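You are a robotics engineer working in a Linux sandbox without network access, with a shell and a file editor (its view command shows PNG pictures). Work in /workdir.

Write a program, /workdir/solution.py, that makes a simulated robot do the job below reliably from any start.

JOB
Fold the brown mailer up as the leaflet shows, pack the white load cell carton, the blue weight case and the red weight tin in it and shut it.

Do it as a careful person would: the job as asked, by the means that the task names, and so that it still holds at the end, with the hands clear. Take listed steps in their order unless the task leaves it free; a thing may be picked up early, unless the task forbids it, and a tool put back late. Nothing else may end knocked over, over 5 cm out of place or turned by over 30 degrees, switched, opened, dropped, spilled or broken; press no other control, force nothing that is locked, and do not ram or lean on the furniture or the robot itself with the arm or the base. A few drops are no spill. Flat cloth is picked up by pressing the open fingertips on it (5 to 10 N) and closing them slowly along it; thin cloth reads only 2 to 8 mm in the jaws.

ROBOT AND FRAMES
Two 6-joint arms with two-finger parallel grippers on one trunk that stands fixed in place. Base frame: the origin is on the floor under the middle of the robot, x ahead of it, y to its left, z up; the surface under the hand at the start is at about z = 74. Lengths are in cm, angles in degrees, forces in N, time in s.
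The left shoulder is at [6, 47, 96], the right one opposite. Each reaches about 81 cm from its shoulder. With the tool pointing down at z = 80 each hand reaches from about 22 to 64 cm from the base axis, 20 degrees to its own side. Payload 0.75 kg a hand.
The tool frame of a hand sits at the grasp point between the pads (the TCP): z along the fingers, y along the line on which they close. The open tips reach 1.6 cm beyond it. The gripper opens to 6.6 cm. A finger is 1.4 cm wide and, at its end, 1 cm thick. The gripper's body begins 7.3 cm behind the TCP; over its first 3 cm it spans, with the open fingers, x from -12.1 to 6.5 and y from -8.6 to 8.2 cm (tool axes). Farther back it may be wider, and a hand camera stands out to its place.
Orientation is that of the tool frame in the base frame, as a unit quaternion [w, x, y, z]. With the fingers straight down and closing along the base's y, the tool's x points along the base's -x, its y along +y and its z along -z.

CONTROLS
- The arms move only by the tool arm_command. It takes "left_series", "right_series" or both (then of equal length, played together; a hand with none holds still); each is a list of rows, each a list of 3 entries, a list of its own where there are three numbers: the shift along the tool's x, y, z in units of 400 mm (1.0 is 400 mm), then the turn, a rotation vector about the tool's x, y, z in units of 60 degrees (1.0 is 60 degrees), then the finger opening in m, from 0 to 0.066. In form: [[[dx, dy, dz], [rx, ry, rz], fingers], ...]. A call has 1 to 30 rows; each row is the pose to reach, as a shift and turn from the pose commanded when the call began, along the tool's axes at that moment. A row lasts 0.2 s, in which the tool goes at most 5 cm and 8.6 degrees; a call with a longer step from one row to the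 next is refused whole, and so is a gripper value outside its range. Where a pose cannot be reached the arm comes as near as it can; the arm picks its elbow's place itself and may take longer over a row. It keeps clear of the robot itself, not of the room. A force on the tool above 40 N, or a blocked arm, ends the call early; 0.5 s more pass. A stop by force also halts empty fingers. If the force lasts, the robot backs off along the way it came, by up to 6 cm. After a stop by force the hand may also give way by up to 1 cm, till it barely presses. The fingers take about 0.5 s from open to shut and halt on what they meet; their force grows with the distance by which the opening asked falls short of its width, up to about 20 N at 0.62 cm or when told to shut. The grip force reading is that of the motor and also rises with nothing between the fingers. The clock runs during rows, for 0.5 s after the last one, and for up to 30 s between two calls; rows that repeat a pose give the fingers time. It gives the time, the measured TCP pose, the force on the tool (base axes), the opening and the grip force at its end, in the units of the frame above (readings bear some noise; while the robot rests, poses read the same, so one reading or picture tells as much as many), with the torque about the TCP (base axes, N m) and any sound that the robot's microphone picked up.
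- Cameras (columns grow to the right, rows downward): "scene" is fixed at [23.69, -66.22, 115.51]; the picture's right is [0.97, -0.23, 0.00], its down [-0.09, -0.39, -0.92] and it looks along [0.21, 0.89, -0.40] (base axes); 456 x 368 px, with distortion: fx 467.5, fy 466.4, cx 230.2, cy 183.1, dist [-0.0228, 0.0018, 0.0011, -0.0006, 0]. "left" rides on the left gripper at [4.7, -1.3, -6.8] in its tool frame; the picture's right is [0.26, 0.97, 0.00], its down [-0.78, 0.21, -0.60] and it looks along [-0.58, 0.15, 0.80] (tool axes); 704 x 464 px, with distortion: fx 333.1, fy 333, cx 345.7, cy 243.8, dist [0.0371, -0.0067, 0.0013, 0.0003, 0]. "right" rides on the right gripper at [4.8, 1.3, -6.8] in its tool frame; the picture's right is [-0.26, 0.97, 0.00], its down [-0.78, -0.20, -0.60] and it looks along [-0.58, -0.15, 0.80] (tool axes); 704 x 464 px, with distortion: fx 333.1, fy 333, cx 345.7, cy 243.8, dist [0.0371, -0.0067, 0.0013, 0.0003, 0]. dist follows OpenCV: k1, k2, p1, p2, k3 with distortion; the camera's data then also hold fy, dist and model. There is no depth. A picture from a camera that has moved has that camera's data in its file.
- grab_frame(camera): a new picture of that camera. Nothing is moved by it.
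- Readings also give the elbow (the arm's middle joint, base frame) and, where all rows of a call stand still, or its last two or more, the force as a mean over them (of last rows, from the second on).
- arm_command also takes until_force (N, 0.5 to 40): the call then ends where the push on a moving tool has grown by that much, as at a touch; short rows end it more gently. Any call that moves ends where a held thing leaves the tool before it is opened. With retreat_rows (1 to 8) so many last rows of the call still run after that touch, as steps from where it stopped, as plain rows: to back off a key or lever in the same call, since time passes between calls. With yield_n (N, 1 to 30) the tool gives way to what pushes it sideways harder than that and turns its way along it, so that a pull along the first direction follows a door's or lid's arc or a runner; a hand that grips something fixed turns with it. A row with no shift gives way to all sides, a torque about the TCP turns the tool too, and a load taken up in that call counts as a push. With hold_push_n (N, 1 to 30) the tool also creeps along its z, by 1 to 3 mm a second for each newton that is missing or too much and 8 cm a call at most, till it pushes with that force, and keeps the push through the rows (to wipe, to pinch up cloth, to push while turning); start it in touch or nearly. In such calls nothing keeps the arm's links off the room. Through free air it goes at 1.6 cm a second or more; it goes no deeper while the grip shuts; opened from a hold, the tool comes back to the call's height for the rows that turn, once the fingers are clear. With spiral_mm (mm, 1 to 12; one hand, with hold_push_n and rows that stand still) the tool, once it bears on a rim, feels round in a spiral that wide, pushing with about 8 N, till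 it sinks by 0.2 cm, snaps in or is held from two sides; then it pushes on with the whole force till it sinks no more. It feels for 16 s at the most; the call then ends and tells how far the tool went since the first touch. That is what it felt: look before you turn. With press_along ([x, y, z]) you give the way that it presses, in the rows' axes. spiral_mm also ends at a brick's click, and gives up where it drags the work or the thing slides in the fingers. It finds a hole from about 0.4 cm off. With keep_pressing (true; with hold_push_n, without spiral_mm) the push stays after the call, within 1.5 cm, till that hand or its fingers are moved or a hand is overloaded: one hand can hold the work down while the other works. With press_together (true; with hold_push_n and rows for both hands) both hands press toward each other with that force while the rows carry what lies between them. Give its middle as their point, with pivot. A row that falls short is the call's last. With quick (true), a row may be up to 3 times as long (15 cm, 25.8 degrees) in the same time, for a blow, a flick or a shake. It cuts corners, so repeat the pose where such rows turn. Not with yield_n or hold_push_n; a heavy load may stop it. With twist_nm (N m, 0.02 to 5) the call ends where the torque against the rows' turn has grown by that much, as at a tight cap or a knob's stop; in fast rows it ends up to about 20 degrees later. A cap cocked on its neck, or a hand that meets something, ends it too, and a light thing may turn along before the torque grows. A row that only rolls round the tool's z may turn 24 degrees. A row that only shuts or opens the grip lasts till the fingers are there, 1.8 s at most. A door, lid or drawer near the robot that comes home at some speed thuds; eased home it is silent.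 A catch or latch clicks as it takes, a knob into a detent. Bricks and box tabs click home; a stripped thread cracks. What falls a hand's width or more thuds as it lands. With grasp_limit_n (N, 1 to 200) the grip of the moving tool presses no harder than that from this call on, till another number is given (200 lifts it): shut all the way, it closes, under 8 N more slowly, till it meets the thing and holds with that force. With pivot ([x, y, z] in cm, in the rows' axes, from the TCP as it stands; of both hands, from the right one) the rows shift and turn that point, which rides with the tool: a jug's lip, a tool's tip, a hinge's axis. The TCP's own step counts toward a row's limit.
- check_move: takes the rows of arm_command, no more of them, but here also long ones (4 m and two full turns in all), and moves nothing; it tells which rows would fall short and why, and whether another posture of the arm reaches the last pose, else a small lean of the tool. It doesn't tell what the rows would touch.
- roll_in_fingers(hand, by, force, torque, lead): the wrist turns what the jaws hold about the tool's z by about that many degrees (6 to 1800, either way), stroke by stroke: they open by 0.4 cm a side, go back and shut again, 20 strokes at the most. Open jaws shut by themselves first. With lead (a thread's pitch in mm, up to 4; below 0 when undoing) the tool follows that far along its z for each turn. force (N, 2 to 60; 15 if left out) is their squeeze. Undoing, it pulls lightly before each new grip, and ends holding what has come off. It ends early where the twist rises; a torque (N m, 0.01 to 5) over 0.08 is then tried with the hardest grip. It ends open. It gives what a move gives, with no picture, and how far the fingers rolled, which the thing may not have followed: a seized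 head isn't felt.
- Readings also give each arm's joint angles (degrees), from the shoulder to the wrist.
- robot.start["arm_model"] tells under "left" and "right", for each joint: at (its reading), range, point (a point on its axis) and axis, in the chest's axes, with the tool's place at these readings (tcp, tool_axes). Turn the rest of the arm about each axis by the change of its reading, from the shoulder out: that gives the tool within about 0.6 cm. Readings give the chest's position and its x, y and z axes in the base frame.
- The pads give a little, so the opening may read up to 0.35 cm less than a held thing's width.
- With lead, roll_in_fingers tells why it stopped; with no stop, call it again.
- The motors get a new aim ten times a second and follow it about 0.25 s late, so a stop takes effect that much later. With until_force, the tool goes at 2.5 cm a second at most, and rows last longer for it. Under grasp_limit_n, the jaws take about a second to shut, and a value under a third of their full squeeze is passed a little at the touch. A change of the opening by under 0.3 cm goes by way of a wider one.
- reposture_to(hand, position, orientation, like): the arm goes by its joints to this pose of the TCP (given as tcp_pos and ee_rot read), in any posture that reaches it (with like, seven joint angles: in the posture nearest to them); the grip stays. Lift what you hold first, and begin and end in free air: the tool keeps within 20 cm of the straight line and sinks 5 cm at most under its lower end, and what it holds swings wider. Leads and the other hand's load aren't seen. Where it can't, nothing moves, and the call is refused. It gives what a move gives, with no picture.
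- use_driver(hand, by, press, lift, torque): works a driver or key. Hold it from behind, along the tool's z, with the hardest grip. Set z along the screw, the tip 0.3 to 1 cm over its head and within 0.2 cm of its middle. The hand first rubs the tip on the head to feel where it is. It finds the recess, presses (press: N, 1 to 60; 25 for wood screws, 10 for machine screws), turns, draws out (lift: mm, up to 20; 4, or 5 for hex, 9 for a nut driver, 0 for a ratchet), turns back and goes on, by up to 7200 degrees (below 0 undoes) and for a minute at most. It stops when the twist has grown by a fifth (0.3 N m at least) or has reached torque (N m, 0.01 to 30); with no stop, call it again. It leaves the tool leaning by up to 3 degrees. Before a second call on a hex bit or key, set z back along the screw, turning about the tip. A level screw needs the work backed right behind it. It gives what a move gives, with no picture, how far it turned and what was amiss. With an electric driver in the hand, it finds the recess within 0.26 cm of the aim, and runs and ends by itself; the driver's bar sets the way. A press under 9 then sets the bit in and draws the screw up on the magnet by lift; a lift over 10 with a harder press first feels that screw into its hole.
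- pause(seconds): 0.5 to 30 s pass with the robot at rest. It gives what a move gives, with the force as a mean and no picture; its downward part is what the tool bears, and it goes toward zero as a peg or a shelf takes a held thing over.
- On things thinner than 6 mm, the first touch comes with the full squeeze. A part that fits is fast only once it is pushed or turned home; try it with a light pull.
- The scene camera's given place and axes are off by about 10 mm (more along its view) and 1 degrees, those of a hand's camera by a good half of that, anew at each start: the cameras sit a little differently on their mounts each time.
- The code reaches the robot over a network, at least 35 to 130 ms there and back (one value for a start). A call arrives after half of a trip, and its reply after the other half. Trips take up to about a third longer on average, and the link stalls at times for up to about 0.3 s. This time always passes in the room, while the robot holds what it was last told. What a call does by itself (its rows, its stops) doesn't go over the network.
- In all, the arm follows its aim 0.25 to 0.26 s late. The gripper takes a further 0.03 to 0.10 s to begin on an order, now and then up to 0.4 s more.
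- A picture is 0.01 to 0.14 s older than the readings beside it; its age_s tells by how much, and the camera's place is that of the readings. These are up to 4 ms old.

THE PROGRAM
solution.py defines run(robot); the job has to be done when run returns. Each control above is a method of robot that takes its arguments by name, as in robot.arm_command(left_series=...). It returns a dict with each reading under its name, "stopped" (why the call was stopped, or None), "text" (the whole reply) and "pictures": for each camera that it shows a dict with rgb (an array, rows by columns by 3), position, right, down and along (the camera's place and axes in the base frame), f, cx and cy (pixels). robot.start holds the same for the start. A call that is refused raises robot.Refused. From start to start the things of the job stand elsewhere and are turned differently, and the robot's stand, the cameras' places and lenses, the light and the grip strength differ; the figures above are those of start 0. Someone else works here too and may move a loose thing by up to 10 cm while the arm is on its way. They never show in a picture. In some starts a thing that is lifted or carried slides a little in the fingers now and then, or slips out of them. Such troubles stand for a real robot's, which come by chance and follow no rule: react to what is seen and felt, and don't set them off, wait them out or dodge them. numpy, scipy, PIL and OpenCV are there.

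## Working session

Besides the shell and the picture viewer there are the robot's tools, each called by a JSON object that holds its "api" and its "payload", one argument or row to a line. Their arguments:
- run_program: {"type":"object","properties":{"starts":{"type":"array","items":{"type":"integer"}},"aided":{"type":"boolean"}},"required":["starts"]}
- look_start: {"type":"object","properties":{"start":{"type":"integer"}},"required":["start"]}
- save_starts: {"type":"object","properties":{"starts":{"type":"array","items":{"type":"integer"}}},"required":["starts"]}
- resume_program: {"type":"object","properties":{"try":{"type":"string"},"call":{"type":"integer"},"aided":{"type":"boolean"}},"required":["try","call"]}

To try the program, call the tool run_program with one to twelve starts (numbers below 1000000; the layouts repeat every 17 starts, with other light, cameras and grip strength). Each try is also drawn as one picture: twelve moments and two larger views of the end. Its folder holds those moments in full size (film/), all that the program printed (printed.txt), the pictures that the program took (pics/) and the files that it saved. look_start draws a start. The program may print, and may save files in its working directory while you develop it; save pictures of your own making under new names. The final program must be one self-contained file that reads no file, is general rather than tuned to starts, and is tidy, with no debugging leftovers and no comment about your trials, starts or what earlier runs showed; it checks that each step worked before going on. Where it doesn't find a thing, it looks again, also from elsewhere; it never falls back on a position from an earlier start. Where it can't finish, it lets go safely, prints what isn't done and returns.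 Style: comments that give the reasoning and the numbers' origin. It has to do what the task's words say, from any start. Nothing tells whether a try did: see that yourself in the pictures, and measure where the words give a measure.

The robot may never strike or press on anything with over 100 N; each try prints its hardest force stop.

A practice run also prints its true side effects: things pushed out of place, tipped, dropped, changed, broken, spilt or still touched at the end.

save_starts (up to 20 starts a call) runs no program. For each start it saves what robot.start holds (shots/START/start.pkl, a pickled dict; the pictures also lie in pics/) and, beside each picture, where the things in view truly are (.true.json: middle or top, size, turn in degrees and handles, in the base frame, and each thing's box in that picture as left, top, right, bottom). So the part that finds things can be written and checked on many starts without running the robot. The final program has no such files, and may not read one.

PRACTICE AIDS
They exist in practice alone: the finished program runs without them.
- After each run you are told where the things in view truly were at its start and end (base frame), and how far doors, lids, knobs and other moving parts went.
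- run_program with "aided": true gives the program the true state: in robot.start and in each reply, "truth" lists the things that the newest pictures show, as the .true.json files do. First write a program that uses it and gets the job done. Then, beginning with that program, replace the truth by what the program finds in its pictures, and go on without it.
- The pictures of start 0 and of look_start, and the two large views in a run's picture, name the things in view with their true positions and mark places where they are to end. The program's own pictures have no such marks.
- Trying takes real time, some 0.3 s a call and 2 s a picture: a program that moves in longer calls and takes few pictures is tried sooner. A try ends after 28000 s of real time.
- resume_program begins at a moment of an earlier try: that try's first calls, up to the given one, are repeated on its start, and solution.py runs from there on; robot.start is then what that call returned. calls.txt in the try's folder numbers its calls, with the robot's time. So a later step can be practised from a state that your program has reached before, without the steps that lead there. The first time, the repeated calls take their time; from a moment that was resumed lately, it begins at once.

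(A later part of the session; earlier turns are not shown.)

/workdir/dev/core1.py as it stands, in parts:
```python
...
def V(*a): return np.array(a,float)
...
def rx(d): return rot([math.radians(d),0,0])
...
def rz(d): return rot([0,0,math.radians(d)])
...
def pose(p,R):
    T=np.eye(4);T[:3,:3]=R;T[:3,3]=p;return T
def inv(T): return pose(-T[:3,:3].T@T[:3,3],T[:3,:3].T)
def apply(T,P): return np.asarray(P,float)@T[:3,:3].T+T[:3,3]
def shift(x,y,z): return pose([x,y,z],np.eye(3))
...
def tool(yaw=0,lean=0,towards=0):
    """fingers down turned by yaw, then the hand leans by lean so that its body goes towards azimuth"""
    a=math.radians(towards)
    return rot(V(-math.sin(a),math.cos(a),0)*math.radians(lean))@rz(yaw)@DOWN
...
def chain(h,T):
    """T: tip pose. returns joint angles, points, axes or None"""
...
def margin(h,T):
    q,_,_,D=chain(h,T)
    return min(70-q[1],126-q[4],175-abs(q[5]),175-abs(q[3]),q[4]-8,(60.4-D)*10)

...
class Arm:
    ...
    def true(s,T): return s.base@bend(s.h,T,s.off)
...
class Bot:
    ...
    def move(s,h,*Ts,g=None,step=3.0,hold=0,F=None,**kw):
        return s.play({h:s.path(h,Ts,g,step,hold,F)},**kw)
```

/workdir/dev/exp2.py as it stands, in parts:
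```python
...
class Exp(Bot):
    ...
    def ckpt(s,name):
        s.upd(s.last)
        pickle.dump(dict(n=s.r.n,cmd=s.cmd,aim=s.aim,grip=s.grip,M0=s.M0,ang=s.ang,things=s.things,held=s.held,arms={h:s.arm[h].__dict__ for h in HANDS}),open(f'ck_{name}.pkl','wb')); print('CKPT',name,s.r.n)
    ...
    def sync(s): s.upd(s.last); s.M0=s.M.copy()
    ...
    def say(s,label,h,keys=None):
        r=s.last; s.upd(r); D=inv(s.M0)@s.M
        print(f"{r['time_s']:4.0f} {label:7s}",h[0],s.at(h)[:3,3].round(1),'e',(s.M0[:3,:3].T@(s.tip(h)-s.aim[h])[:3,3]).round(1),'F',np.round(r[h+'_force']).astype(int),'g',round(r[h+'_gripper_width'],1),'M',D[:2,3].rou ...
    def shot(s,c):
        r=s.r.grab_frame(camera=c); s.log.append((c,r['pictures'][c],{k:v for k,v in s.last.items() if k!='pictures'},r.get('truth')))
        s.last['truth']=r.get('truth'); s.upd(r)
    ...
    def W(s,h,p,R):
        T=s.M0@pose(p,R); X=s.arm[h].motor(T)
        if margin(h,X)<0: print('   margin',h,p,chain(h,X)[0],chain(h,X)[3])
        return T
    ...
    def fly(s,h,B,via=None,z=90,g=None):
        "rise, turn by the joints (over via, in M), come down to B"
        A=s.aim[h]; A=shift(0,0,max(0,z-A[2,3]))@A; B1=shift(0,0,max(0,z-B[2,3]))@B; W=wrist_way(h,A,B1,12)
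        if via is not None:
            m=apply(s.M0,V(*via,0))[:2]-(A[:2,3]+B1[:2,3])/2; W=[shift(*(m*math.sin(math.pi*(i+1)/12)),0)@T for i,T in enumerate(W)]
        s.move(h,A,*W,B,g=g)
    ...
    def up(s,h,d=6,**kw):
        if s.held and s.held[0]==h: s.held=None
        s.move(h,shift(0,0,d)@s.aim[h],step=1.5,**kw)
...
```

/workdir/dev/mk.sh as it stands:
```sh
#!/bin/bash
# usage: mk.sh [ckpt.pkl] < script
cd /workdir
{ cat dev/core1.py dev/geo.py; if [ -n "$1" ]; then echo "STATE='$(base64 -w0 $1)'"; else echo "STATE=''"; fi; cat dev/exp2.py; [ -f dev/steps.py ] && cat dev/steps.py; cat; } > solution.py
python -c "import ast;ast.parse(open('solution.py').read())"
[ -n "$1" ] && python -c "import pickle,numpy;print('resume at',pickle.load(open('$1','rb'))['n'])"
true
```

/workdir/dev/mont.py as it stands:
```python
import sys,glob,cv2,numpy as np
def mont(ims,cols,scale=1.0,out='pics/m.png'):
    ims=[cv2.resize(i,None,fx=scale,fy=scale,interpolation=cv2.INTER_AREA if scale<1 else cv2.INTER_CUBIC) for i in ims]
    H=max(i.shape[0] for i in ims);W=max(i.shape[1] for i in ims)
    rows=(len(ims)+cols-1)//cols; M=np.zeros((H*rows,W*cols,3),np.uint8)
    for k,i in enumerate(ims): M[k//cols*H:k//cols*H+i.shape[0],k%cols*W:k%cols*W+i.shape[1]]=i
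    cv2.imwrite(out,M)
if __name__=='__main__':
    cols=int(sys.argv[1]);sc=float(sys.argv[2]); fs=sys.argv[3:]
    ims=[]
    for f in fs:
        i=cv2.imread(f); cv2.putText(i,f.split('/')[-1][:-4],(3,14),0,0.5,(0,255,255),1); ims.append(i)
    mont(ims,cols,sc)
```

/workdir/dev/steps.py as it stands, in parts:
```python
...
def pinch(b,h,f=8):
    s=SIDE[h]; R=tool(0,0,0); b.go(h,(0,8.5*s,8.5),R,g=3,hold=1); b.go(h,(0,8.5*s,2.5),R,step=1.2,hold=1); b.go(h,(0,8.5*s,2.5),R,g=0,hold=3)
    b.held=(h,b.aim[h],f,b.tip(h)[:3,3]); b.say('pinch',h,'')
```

{"api": "resume_program", "payload": {
  "try": "runs/036_start4",
  "call": 236,
  "aided": true
}}

```text
start 4: the program ran to its end; ended at 568 s after 47 calls; force stops 0; side effects: order box right side is still touched; order box right inner is still touched; picture: runs/037_start4/film.png
truly, at the start (base frame, cm): brown mailer middle [34.8, 8.3, 74.1], turned -77.0 degrees; white load cell carton middle [52.6, -9.3, 74.8], turned 161.0 degrees; brown mailer inside top [35.2, 8.4, 74.3], turned -77.0 degrees; blue weight case middle [61.7, -8.8, 74.8], turned 97.0 degrees; red weight tin middle [54.4, -17.0, 74.8], turned -71.0 degrees; brown mailer left back ear middle [40.5, 20.9, 74.1], turned to 0.0 degrees (shut 90.0, open 0.0); brown mailer left outer wall middle [32.1, 19.8, 74.1], turned to -0.0 degrees (shut 90.0, open 0.0); brown mailer left wall top middle [31.4, 22.9, 74.1], turned to 0.0 degrees (shut 90.0, open 0.0); brown mailer back wall middle [43.1, 10.3, 74.1], turned to -0.0 degrees (shut 90.0, open 0.0); brown mailer left inner wall middle [30.6, 26.0, 74.1], turned to 0.0 degrees (shut 90.0, open 0.0); brown mailer left lid wing middle [49.1, 21.8, 74.1], turned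 to 0.0 degrees (shut 90.0, open 0.0); blue spacer middle [36.5, -29.0, 74.6], turned -86.0 degrees; brown mailer left front ear middle [24.1, 17.1, 74.1], turned to -0.0 degrees (shut 90.0, open 0.0); thumb nut middle [44.0, -29.0, 74.7], turned 0.0 degrees; brown mailer lid middle [51.3, 12.2, 74.1], turned to -0.0 degrees (shut 90.0, open 0.0); brown mailer right inner wall middle [38.9, -9.4, 74.1], turned to 0.0 degrees (shut 90.0, open 0.0)
truly, at the end (base frame, cm): brown mailer middle [42.5, 7.8, 74.2], turned -85.0 degrees; white load cell carton middle [53.2, -9.3, 74.8], turned 160.0 degrees; brown mailer inside top [42.9, 7.8, 74.3], turned -85.0 degrees; blue weight case middle [61.7, -8.8, 74.8], turned 97.0 degrees; red weight tin middle [54.4, -17.0, 74.8], turned -71.0 degrees; brown mailer right inner wall middle [43.2, -0.3, 77.2], turned to 100.0 degrees (shut 90.0, open 0.0); brown mailer right outer wall middle [43.2, -1.0, 77.1], turned to 90.1 degrees (shut 90.0, open 0.0); brown mailer right wall top middle [43.2, -0.6, 80.0], turned to 80.3 degrees (shut 90.0, open 0.0); brown mailer right front ear middle [39.8, -1.0, 77.2], turned to 89.7 degrees (shut 90.0, open 0.0); brown mailer left wall top middle [41.7, 16.3, 80.0], turned to 82.0 degrees (shut 90.0, open 0.0); brown mailer left inner wall middle [41.7, 15.9, 77.2], turned to 97.3 degrees (shut 90.0, open 0.0); brown mailer left outer wall middle [41.7, 16.6, 77.1], turned to 89.5 degrees (shut 90.0, open 0.0); brown mailer left front ear middle [38.3, 16.0, 77.2], turned to 89.4 degrees (shut 90.0, open 0.0); brown mailer left back ear middle [45.2, 16.6, 77.2], turned to 89.4 degrees (shut 90.0, open 0.0); brown mailer front wall middle [36.5, 7.3, 77.0], turned to 84.1 degrees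 (shut 90.0, open 0.0); brown mailer back wall middle [48.4, 8.3, 77.1], turned to 84.1 degrees (shut 90.0, open 0.0)
truly, parts that move: brown mailer left back ear turns from 90 (shut) to 0 (open) degrees: 0 at the start, 0 to 102.4 on the way, 89.4 at the end; brown mailer left outer wall turns from 90 (shut) to 0 (open) degrees: -0 at the start, -0 to 91.5 on the way, 89.5 at the end; brown mailer left wall top turns from 90 (shut) to 0 (open) degrees: 0 at the start, -0.1 to 90 on the way, 82 at the end; brown mailer back wall turns from 90 (shut) to 0 (open) degrees: -0 at the start, -0 to 84.1 on the way, 84.1 at the end; brown mailer left inner wall turns from 90 (shut) to 0 (open) degrees: 0 at the start, 0 to 103.2 on the way, 97.3 at the end; brown mailer left lid wing turns from 90 (shut) to 0 (open) degrees: 0 at the start, 0 to 7.7 on the way, 7.7 at the end; brown mailer left front ear turns from 90 (shut) to 0 (open) degrees: -0 at the start, -0 to 102.4 on the way, 89.4 at the end; brown mailer lid turns from 90 (shut) to 0 (open) degrees: -0 at the start, -47.4 to -0 on the way, -47.4 at the end
-0 Ltop=15 Linner=16
 521 50 [ 0 26 24] 0.0 l [ 0.1 17.4  2.3] e [ 0.1 -0.4  0.5] F [-6  8  5] g 0.0 M [0.2 0. ] -1 0 Louter=6 Ltop=25 Linner=19
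 524 70 [20 26 24] 0.7 l [ 0.1 16.2  5.2] e [ 0.1 -0.3  0.7] F [ 0  4 -4] g 0.0 M [0.2 0.1] -1 0 Louter=32 Ltop=14 Linner=8
 527 100 [50 26 24] 1.7 l [-0.1 13.   7.7] e [-0.1 -0.2  0.3] F [ 1  2 -4] g 0.0 M [0.1 0. ] 0 0 Louter=58 Ltop=16 Linner=10
 533 140 [90 26 24] 0.6 l [-0.1  9.4  7.7] e [-0.1  0.5 -0.2] F [-6  6  3] g 2.9 M [0.1 0. ] 0 0 Louter=91 Ltop=25 Linner=15
 538 180 [91 47 42] -1.3 l [0.1 8.3 6.4] e [ 0.1  0.5 -0.2] F [-6  6  3] g 3.6 M [0.1 0. ] 0 0 Louter=91 Ltop=75 Linner=14
 544 220 [91 67 62] -1.7 l [0.1 7.2 4.7] e [ 0.1 -0.2  0.2] F [2 0 7] g 3.2 M [0.1 0. ] 0 0 Louter=89 Ltop=90 Linner=33
   !! ['stopped in row 3 (left hand): the held thing left the tool; the commanded pose is now the measured one']
   !! ['stopped in row 3 (left hand): the held thing left the tool; the commanded pose is now the measured one']
 548 250 [91 81 78] -0.9 l [0.1 7.5 3.3] e [0. 0. 0.] F [-2  2  1] g 2.6 M [0.1 0. ] 0 0 Louter=88 Ltop=90 Linner=61
   !! ['stopped in row 3 (left hand): the held thing left the tool; the commanded pose is now the measured one']
 551 2.0 3.2 l [0.1 7.7 2.2] e [ 0.  -0.4  0.9] F [ 1 -4  7] g 2.1 M [ 0.1 -0. ] 0 0 Louter=89 Ltop=87 Linner=77
 552 1.5 13.4 l [0.1 7.7 2.2] e [ 0.1 -0.5  1.2] F [ 3 -4 15] g 1.7 M [ 0.1 -0. ] 0 0 Louter=90 Ltop=78 Linner=90
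   !! ['stopped in row 3 (left hand): the held thing left the tool; the commanded pose is now the measured one']
   !! ['heard: click, click']
 555 1.0 0.7 l [-0.1  8.2  0.9] e [-0.2 -0.2  0. ] F [-2  1  3] g 1.1 M [ 0.1 -0. ] 0 0 Louter=90 Ltop=82 Linner=99
 556 0.7 17.3 l [-0.2  8.2  1. ] e [-0.3 -0.2  0.1] F [ 4 -6  1] g 0.9 M [-0.  0.] 0 0 Louter=90 Ltop=82 Linner=98
 558 1.1 1.1 l [-0.3  8.3  0.9] e [-0.3 -0.1  0. ] F [ 5 -7 -4] g 1.2 M [-0.   0.1] 1 0 Louter=90 Ltop=82 Linner=98
 559 2.4 0.5 l [-0.4  8.8  1.1] e [-0.2  0.1 -0.1] F [ 5 -6 -5] g 2.4 M [-0.1 -0. ] 1 0 Louter=90 Ltop=82 Linner=98
 565 10      l [0.  8.6 6.1] e [0.  0.2 0. ] F [ 0  2 16] g 0.0 M [ 0.  -0.1] 1 0 Louter=90 Ltop=82 Linner=97
 567 18      l [0.  8.5 6.1] e [ 0.   0.1 -0. ] F [ 0  1 22] g 0.0 M [ 0.  -0.1] 1 0 Louter=90 Ltop=82 Linner=97
 568 free    l [0.  8.5 9. ] e [ 0.   0.1 -0.1] F [ 1  0 -4] g 0.0 M [ 0.  -0.1] 1 0 Lbear=89 Louter=90 Ltop=82 back~83 Linner=97 Lwing~8 Lfear=89 lid~-47 Rinner=100 front=84 Router=90 Rfear=90 Rbear=90 Rtop=80
CKPT sideL 283
```

```bash
cd /workdir
python - <<'E'
import json,glob
f=sorted(glob.glob('shots/0/pics/*.true.json')); 
seen=set()
for x in f:
    d=json.load(open(x)); d=d if isinstance(d,list) else d.get('things',d)
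    for t in d:
        if isinstance(t,dict) and t['name'] not in seen and not ('moves' in t): seen.add(t['name']); print(t)
E
python dev/mont.py 2 1.0 $(ls runs/037_start4/film/*.png | tail -2)
```

```text
{'name': 'brown mailer', 'centre': [38.3, 18.0, 74.1], 'size': [17.6, 11.3, 0.3], 'yaw': -99.0, 'tilt': 0, 'foot_top_z': [74.0, 74.3], 'box': [263, 36, 463, 205]}
{'name': 'white load cell carton', 'centre': [43.3, -12.3, 74.8], 'size': [8.8, 3.4, 1.7], 'yaw': -72.0, 'tilt': 0, 'foot_top_z': [74.0, 75.7], 'box': [-13, 85, 107, 133]}
{'name': 'brown mailer inside', 'top': [38.7, 17.9, 74.3], 'size': [13.2, 8.6], 'yaw': -99.0}
{'name': 'blue weight case', 'centre': [31.4, -10.7, 74.8], 'size': [5.6, 4.4, 1.7], 'yaw': 151.0, 'tilt': 0, 'foot_top_z': [74.0, 75.7], 'box': [14, -5, 61, 17]}
{'name': 'red weight tin', 'centre': [54.9, -19.4, 74.8], 'size': [4.4, 4.4, 1.7], 'yaw': 167.0, 'tilt': 0, 'foot_top_z': [74.0, 75.7]}
{'name': 'blue spacer', 'centre': [36.5, -29.0, 74.6], 'size': [4.6, 2.6, 1.2], 'yaw': -86.0, 'tilt': 0, 'foot_top_z': [74.0, 75.2]}
{'name': 'thumb nut', 'centre': [44.0, -29.0, 74.7], 'size': [2.6, 2.6, 1.4], 'yaw': 0.0, 'tilt': 0, 'foot_top_z': [74.0, 75.4]}
```

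View /workdir/runs/037_start4/film.png

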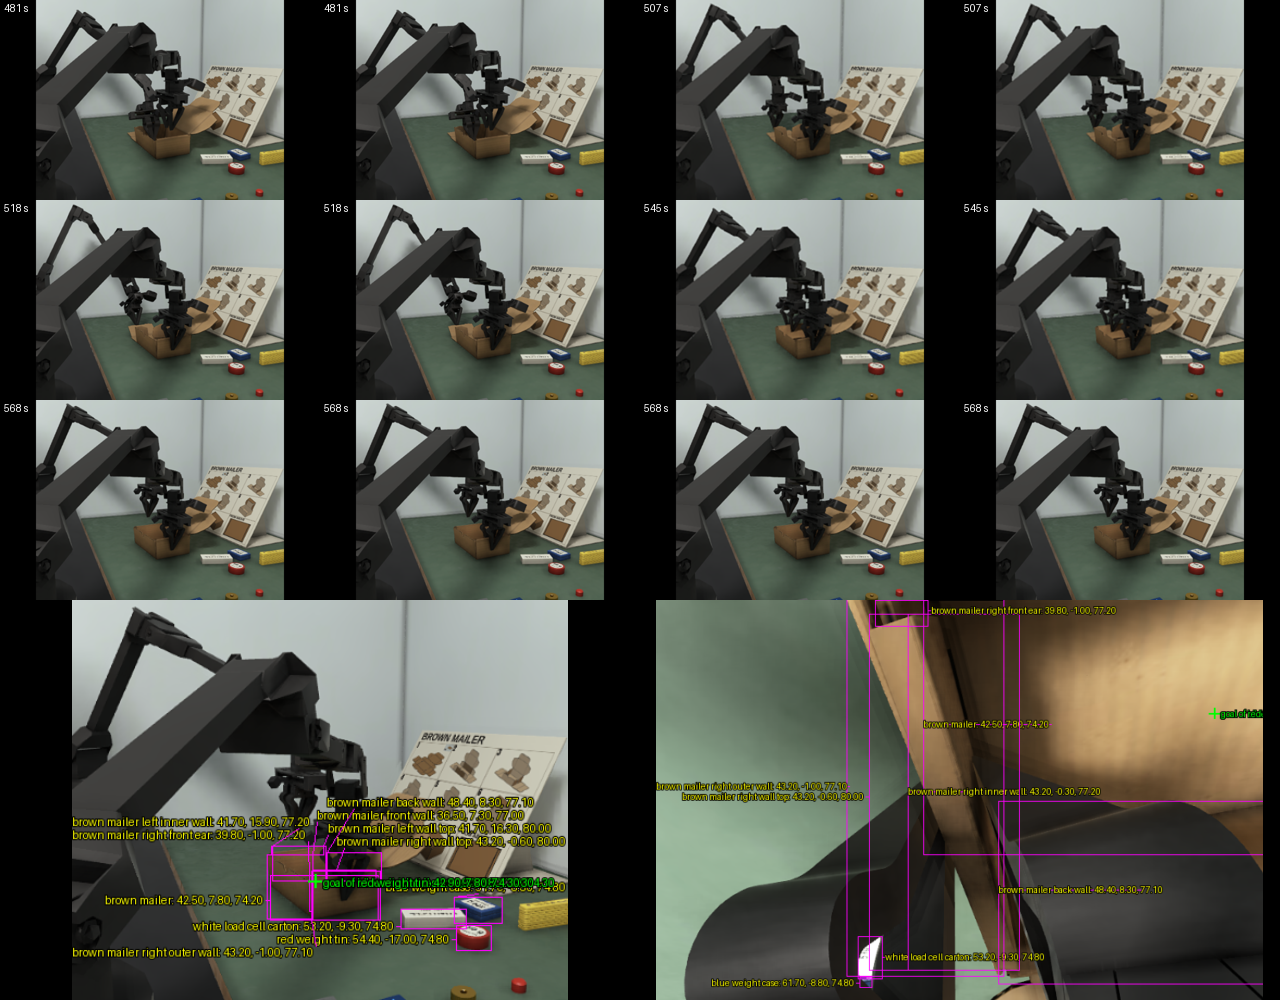

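```bash
cd /workdir; cat dev/top.py | head -50; python - <<'E'
import json,glob
for s in range(17):
    T={}
    for x in glob.glob(f'shots/{s}/pics/*.true.json')+glob.glob(f'shots/{s+17}/pics/*.true.json'):
        d=json.load(open(x)); d=d if isinstance(d,list) else d.get('things',d)
        for t in d:
            if isinstance(t,dict) and 'yaw' in t and 'centre' in t: T[t['name']]=t
    f=lambda n:'(%5.1f,%5.1f) %4d'%(*T[n]['centre'][:2],(T[n]['yaw']+(90 if n=='brown mailer' else 0)+180)%360-180) if n in T else '?'
    print(s,'M',f('brown mailer'),'W',f('white load cell carton'),'B',f('blue weight case'),'R',f('red weight tin')[:13])
E
```

```text
import sys,pickle; sys.path.insert(0,'dev')
from flat0 import *
from mont import mont
ims=[]
for s in map(int,sys.argv[1:]):
    st=pickle.load(open(f'shots/{s}/start.pkl','rb'))
    X,Y=np.meshgrid(np.arange(85,15,-.2),np.arange(65,-55,-.2),indexing='ij'); P=np.stack([X,Y,74+0*X],-1)
    out=np.zeros(X.shape+(3,),np.uint8); best=np.full(X.shape,1e9)
    for c in ('scene','left','right'):
        p=st['pictures'][c]; C=campose(p); uv=project(p,C,P).astype(np.float32)
        im=cv2.remap(p['rgb'][...,::-1].copy(),uv[...,0],uv[...,1],cv2.INTER_LINEAR)
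        d=np.linalg.norm(P-C[:3,3],axis=-1)+(100 if c=='scene' else 0)+500*(im.max(-1)<50)+np.where((P-C[:3,3])@C[:3,2]<5,1e9,0)
        m=d<best; out[m]=im[m]; best[m]=d[m]
    for x in range(20,85,10): cv2.line(out,(0,int((85-x)*5)),(600,int((85-x)*5)),(0,255,255) if x==60 else (90,130,130)); cv2.putText(out,str(x),(0,int((85-x)*5)),0,.4,(0,255,255))
    for y in range(-50,61,10): cv2.line(out,(int((65-y)*5),0),(int((65-y)*5),350),(0,255,255) if y==0 else (90,130,130))
    cv2.putText(out,str(s),(30,25),0,.8,(0,0,255),2); ims.append(out)
mont(ims,3,0.85)
0 M ( 38.3, 18.0)   -9 W ( 43.3,-12.3)  -72 B ( 31.4,-10.7)  151 R ( 54.9,-19.4)
1 M ( 32.2, 25.6)   15 W ( 30.0, -4.3) -142 B ( 40.8, -5.8)  138 R ( 45.9,  5.7)
2 M ( 35.5, 30.7)  -15 W ( 57.3,  8.0) -110 B ( 28.6, -8.8)   27 R ( 43.5, -1.4)
3 M ( 48.9, 13.7)  124 W ( 55.8, -3.9) -131 B ( 42.9,-12.8) -116 R ( 50.7,-19.6)
4 M ( 34.8,  8.3)   13 W ( 52.6, -9.3)  161 B ( 61.7, -8.8)   97 R ( 54.4,-17.0)
5 M ( 38.0, 24.2)  -20 W ( 47.0,-15.4)  141 B ( 48.2, -4.0)  142 R ( 59.6, -2.2)
6 M ( 41.3, 27.8)   -9 W ( 38.4, -5.5) -169 B ( 56.5,-18.6) -163 R ( 47.7, -8.2)
7 M ( 35.1, 13.4)   17 W ( 52.7,-11.6)  -56 B ( 42.5,-13.5) -100 R ( 32.3,-15.6)
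8 M ( 36.3, 14.8)    0 W ( 52.0, -7.1)   78 B ( 37.6,-11.0)  -64 R ( 53.2,-17.3)
9 M ( 38.0, 18.9)   14 W ( 56.6, -9.0) -165 B ( 31.1, -8.8)  108 R ( 48.3,-20.7)
10 M ( 39.3, 18.3)  -57 W ( 56.7,-13.1)  -17 B ( 43.9,-14.2) -169 R ( 35.3,-10.7)
11 M ( 33.1, 29.1)   24 W ( 32.6,  1.2)   22 B ( 56.2, 10.6)  -21 R ( 43.2,-10.6)
12 M ( 35.0, 32.6)  -32 W ( 47.3, -9.5)   36 B ( 28.9, -9.1)  147 R ( 37.0,  0.9)
13 M ( 32.3, 15.8)   10 W ( 53.3,-16.2)  -30 B ( 35.6,-15.3)   76 R ( 42.3, -7.5)
14 M ( 30.6, 17.7)    4 W ( 55.1, -3.9)  -58 B ( 28.2,-13.3)   74 R ( 47.9,-16.9)
15 M ( 33.2, 19.7)   31 W ( 45.0,-20.4)  -95 B ( 35.8,-12.8) -155 R ( 28.2,-15.9)
16 M ( 37.3, 21.1)   21 W ( 58.6,-10.7)  112 B ( 34.4, -8.9)  -28 R ( 42.5,-17.6)
```

```bash
cd /workdir
cat >> dev/steps.py <<'E'

ITEMS={'W':('white load cell carton',8.8,3.4),'B':('blue weight case',5.6,4.4),'R':('red weight tin',4.4,4.4)}
def grip_pose(p,yaw,lean,tilt=0,z=0.25):
    R=rz(yaw)@rx(tilt)@tool(0,lean,180); low=min((R@V(x,y,0))[2] for x in(-.7,.7) for y in(-.9,.9))
    return pose(V(*p[:2],74+.85)+R[:,2]*(0.85-z+low)/-R[2,2],R)
def pick(b,h,k,across_long=False):
    name,L,Wd=ITEMS[k]; t=b.things[name]; p=V(*t['centre']); best=None
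    for yaw in (range(-180,180,15) if k=='R' else [t['yaw']+(90 if across_long else 0)+d for d in(0,180)]):
        for lean in (15,22,30,38):
            T=grip_pose(p,yaw,lean); m=min(margin(h,T),margin(h,shift(0,0,8)@T),12)-lean/5-abs(chain(h,T)[0][5])/100
            if best is None or m>best[0]: best=(m,T,yaw,lean)
    m,T,yaw,lean=best; print('pick',k,round(m),yaw,lean)
    b.fly(h,shift(0,0,5)@T,g=6.6,z=84); b.move(h,shift(0,0,2.2)@T,hold=1); b.move(h,T,step=1,hold=1); b.move(h,T,g=0,hold=3); b.say('grip',h,'')
    b.up(h,3); return lean
def put(b,h,k,p,yaw,lean,w,floor=0,z=83):
    T=shift(0,0,floor)@grip_pose(p,yaw,lean); b.fly(h,shift(0,0,7.5 if floor else 3)@T,z=z); b.move(h,b.aim[h],hold=1)
    b.move(h,shift(0,0,.6)@T,step=1.2,hold=1); b.move(h,T,step=.3,hold=1,learn=False); b.say('down',h,'')
    b.move(h,T,g=w+.6,hold=3,learn=False); b.up(h,8 if floor else 4)
def drag(b,h,p,yaw=0):
    G=inv(b.M0)@b.aim[h]; b.move(h,pose([*p,74],rz(yaw))@G,step=1,hold=1); b.move(h,b.aim[h],g=2.5,hold=2); b.up(h,8); b.shot('scene'); b.sync(); print('box',b.M0[:2,3],b.things['brown mailer']['yaw']+90)
E
dev/mk.sh runs/037_start4/ck_sideL.pkl <<'E'
def run(robot):
    b=Exp(robot); h,o='right','left'; b.sync()
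    b.fly(o,b.W(o,(-3,22,14),tool(0))); drag(b,h,(35,9))
    l=pick(b,h,'W'); put(b,h,'W',(44,-21),0,l,3.4,z=78)
    l=pick(b,h,'B'); put(b,h,'B',(60,-24),90,l,4.4,z=78)
    b.fly(h,b.W(h,(0,-8.5,8.5),tool(0)),g=3,z=84); pinch(b,h); b.held=None; drag(b,h,(35,0)); b.ckpt('parked')
    for k,p,w in (('B',(2.6,-2.5),5.6),('R',(-2.1,-2.7),4.4),('W',(.4,3.55),3.4)):
        l=pick(b,h,k,k=='B'); put(b,h,k,apply(b.M0,V(*p,0)),b.things['brown mailer']['yaw']+90,l,w,floor=.3); b.shot('right'); b.sync()
        t=b.things[ITEMS[k][0]]; print(k,apply(inv(b.M0),V(*t['centre'])),t['yaw'],t['tilt'],b.M0[:2,3]); b.shot('scene')
    b.ckpt('packed')
E
```

```text
resume at 283
```

{"api": "resume_program", "payload": {
  "try": "runs/037_start4",
  "call": 283,
  "aided": true
}}

```text
start 4: the program ran to its end; ended at 702 s after 74 calls; force stops 2, the hardest at 40 N; side effects: none; picture: runs/038_start4/film.png
truly, at the start (base frame, cm): brown mailer middle [34.8, 8.3, 74.1], turned -77.0 degrees; white load cell carton middle [52.6, -9.3, 74.8], turned 161.0 degrees; brown mailer inside top [35.2, 8.4, 74.3], turned -77.0 degrees; blue weight case middle [61.7, -8.8, 74.8], turned 97.0 degrees; red weight tin middle [54.4, -17.0, 74.8], turned -71.0 degrees; brown mailer left back ear middle [40.5, 20.9, 74.1], turned to 0.0 degrees (shut 90.0, open 0.0); brown mailer left outer wall middle [32.1, 19.8, 74.1], turned to -0.0 degrees (shut 90.0, open 0.0); brown mailer left wall top middle [31.4, 22.9, 74.1], turned to 0.0 degrees (shut 90.0, open 0.0); brown mailer back wall middle [43.1, 10.3, 74.1], turned to -0.0 degrees (shut 90.0, open 0.0); brown mailer left inner wall middle [30.6, 26.0, 74.1], turned to 0.0 degrees (shut 90.0, open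 0.0); brown mailer left lid wing middle [49.1, 21.8, 74.1], turned to 0.0 degrees (shut 90.0, open 0.0); blue spacer middle [36.5, -29.0, 74.6], turned -86.0 degrees; brown mailer left front ear middle [24.1, 17.1, 74.1], turned to -0.0 degrees (shut 90.0, open 0.0); thumb nut middle [44.0, -29.0, 74.7], turned 0.0 degrees; brown mailer lid middle [51.3, 12.2, 74.1], turned to -0.0 degrees (shut 90.0, open 0.0); brown mailer right inner wall middle [38.9, -9.4, 74.1], turned to 0.0 degrees (shut 90.0, open 0.0)
truly, at the end (base frame, cm): brown mailer middle [24.0, 18.4, 74.1], turned -85.0 degrees; white load cell carton middle [25.2, 11.7, 77.6], turned -175.0 degrees; blue weight case middle [26.7, 15.7, 75.1], turned 103.0 degrees; red weight tin middle [38.5, -4.9, 74.8], turned -112.0 degrees; brown mailer right wall top middle [24.7, 9.9, 80.0], turned to 89.4 degrees (shut 90.0, open 0.0); brown mailer right inner wall middle [24.7, 10.3, 77.1], turned to 89.9 degrees (shut 90.0, open 0.0); brown mailer right outer wall middle [24.7, 9.6, 77.1], turned to 89.5 degrees (shut 90.0, open 0.0); brown mailer left lid wing middle [32.4, 29.0, 84.0], turned to 7.8 degrees (shut 90.0, open 0.0); brown mailer tuck flap middle [39.2, 19.8, 89.3], turned to 0.5 degrees (shut 90.0, open 0.0); brown mailer right lid wing middle [34.3, 9.5, 83.8], turned to 0.7 degrees (shut 90.0, open 0.0); brown mailer back wall middle [29.5, 18.9, 77.1], turned to 91.3 degrees (shut 90.0, open 0.0); brown mailer lid middle [33.4, 19.3, 83.8], turned to -47.5 degrees (shut 90.0, open 0.0); brown mailer left wall top middle [23.2, 26.9, 80.0], turned to 89.2 degrees (shut 90.0, open 0.0); brown mailer left inner wall middle [23.3, 26.5, 77.1], turned to 90.1 degrees (shut 90.0, open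 0.0); brown mailer left outer wall middle [23.2, 27.2, 77.1], turned to 89.5 degrees (shut 90.0, open 0.0); brown mailer left back ear middle [26.3, 27.2, 76.9], turned to 89.5 degrees (shut 90.0, open 0.0)
truly, parts that move: brown mailer left back ear turns from 90 (shut) to 0 (open) degrees: 0 at the start, 0 to 103.9 on the way, 89.5 at the end; brown mailer left outer wall turns from 90 (shut) to 0 (open) degrees: -0 at the start, -0 to 91.7 on the way, 89.5 at the end; brown mailer left wall top turns from 90 (shut) to 0 (open) degrees: 0 at the start, -0.1 to 91 on the way, 89.2 at the end; brown mailer back wall turns from 90 (shut) to 0 (open) degrees: -0 at the start, -0 to 91.3 on the way, 91.3 at the end; brown mailer left inner wall turns from 90 (shut) to 0 (open) degrees: 0 at the start, 0 to 107.4 on the way, 90.1 at the end; brown mailer left lid wing turns from 90 (shut) to 0 (open) degrees: 0 at the start, 0 to 7.8 on the way, 7.8 at the end; brown mailer left front ear turns from 90 (shut) to 0 (open) degrees: -0 at the start, -0 to 103.9 on the way, 89.5 at the end; brown mailer lid turns from 90 (shut) to 0 (open) degrees: -0 at the start, -96.3 to -0 on the way, -47.5 at the end
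rip    r [ 24.  -19.4   7.5] e [0. 0. 0.] F [-8 -3  1] g 0.0 M [-0.4  0.2] -2 0 
 615 down    r [ 25.2 -33.1   0.9] e [ 0.2 -0.   0.2] F [-4 -1  3] g 0.0 M [-0.4  0.2] -2 0 
 629 pinch   r [ 0.2 -8.3  2.6] e [0.2 0.2 0.1] F [5 7 8] g 0.9 M [-0.6  0.1] 0 0 
box [34.1 -0.1] 1.0
CKPT parked 318
pick B 0 367.0 38
 643 grip    r [27.9 -9.   1. ] e [0.3 0.1 0.3] F [-1 -1  1] g 5.5 M [ 2.3 -0.1] 2 49 
   !! ['stopped in row 3 (right hand): the force on the tool passed its limit at 40 N (the readings are from after the stop); the commanded pose is now the measured one']
 652 down    r [ 3.4 -1.5  3.9] e [0. 0. 0.] F [-2 -2  6] g 5.5 M [0.1 1.3] 0 0 
B [ 2.8 -2.9  1.1] 94.0 0 [33.6  0.2]
pick R 9 30 15
 664 grip    r [ 21.5 -16.3   0.3] e [ 0.   0.1 -0.1] F [-2 -2  3] g 4.2 M [ 0.1 -0.1] -1 4 
   !! ['stopped in row 2 (right hand): the arm was blocked (hand on something outside); the commanded pose is now the measured one']
   !! ['stopped in row 8 (right hand): the arm was blocked (hand on something outside); the commanded pose is now the measured one']
   !! ['stopped in row 20 (right hand): the arm was blocked (hand on something outside); the commanded pose is now the measured one']
 676 down    r [ 5.4 -4.8  5. ] e [0. 0. 0.] F [4 6 0] g 4.2 M [-10.5   8.6] 0 0 
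   !! ['stopped in row 5 (right hand): the arm was blocked (hand on something outside); the commanded pose is now the measured one']
R [ 15.3 -15.    0.8] -112.0 0 [23.2 10.1]
pick W 8 360.0 15
 687 grip    r [ 20.7 -31.2   0.4] e [-0.1  0.1 -0.1] F [-4 -1  5] g 3.3 M [0.1 0.4] 1 0 
   !! ['right hand out of reach, approached as far as the arm can: row 25 (row 25: joint 2 at its end (1 is at the shoulder); short by 0.4 cm and 0.0 degrees)']
   !! ['right hand out of reach, approached as far as the arm can: row 2 (row 2: joint 2 at its end (1 is at the shoulder); short by 1.1 cm and 0.0 degrees)']
   !! ['right hand out of reach, approached as far as the arm can: row 7 (row 7: joint 2 at its end (1 is at the shoulder); short by 0.5 cm and 0.0 degrees)']
 698 down    r [2.3 1.4 6.4] e [0. 0. 0.] F [ -2 -10  11] g 3.3 M [0.8 8.3] 5 0 
   !! ['right hand out of reach, approached as far as the arm can: row 1 (row 1: joint 2 at its end (1 is at the shoulder); short by 1.3 cm and 1.0 degrees)']
   !! ['right hand out of reach, approached as far as the arm can: row 5 (row 5: joint 2 at its end (1 is at the shoulder); short by 1.1 cm and 1.0 degrees)']
W [ 0.61 -6.78  3.6 ] -175.0 79 [24.  18.4]
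CKPT packed 357
```

```bash
cd /workdir; ls dev runs
```

```text
dev:
base.py
carve.py
clr.py
core0.py
core1.py
exp1.py
exp2.py
exp_common.py
fing.py
fing2.py
fit4.pkl
flat0.py
geo.py
lay.py
mk.sh
mont.py
rect.py
steps.py
t1.py
t2.py
t3.py
t4.py
t5.py
t6.py
t7.py
t8.py
tmp.pkl
top.py

runs:
002_start0
003_start4
004_start4
005_start4
006_start4
007_start4
008_start4
009_start4
010_start4
011_start4
012_start4
013_start4
014_start4
015_start4
016_start4
017_start4
019_start4
020_start4
021_start4
022_start4
023_start4
024_start4
025_start4
026_start4
027_start4
028_start4
029_start4
030_start4
031_start4
032_start4
033_start4
034_start4
035_start4
036_start4
037_start4
038_start4
```

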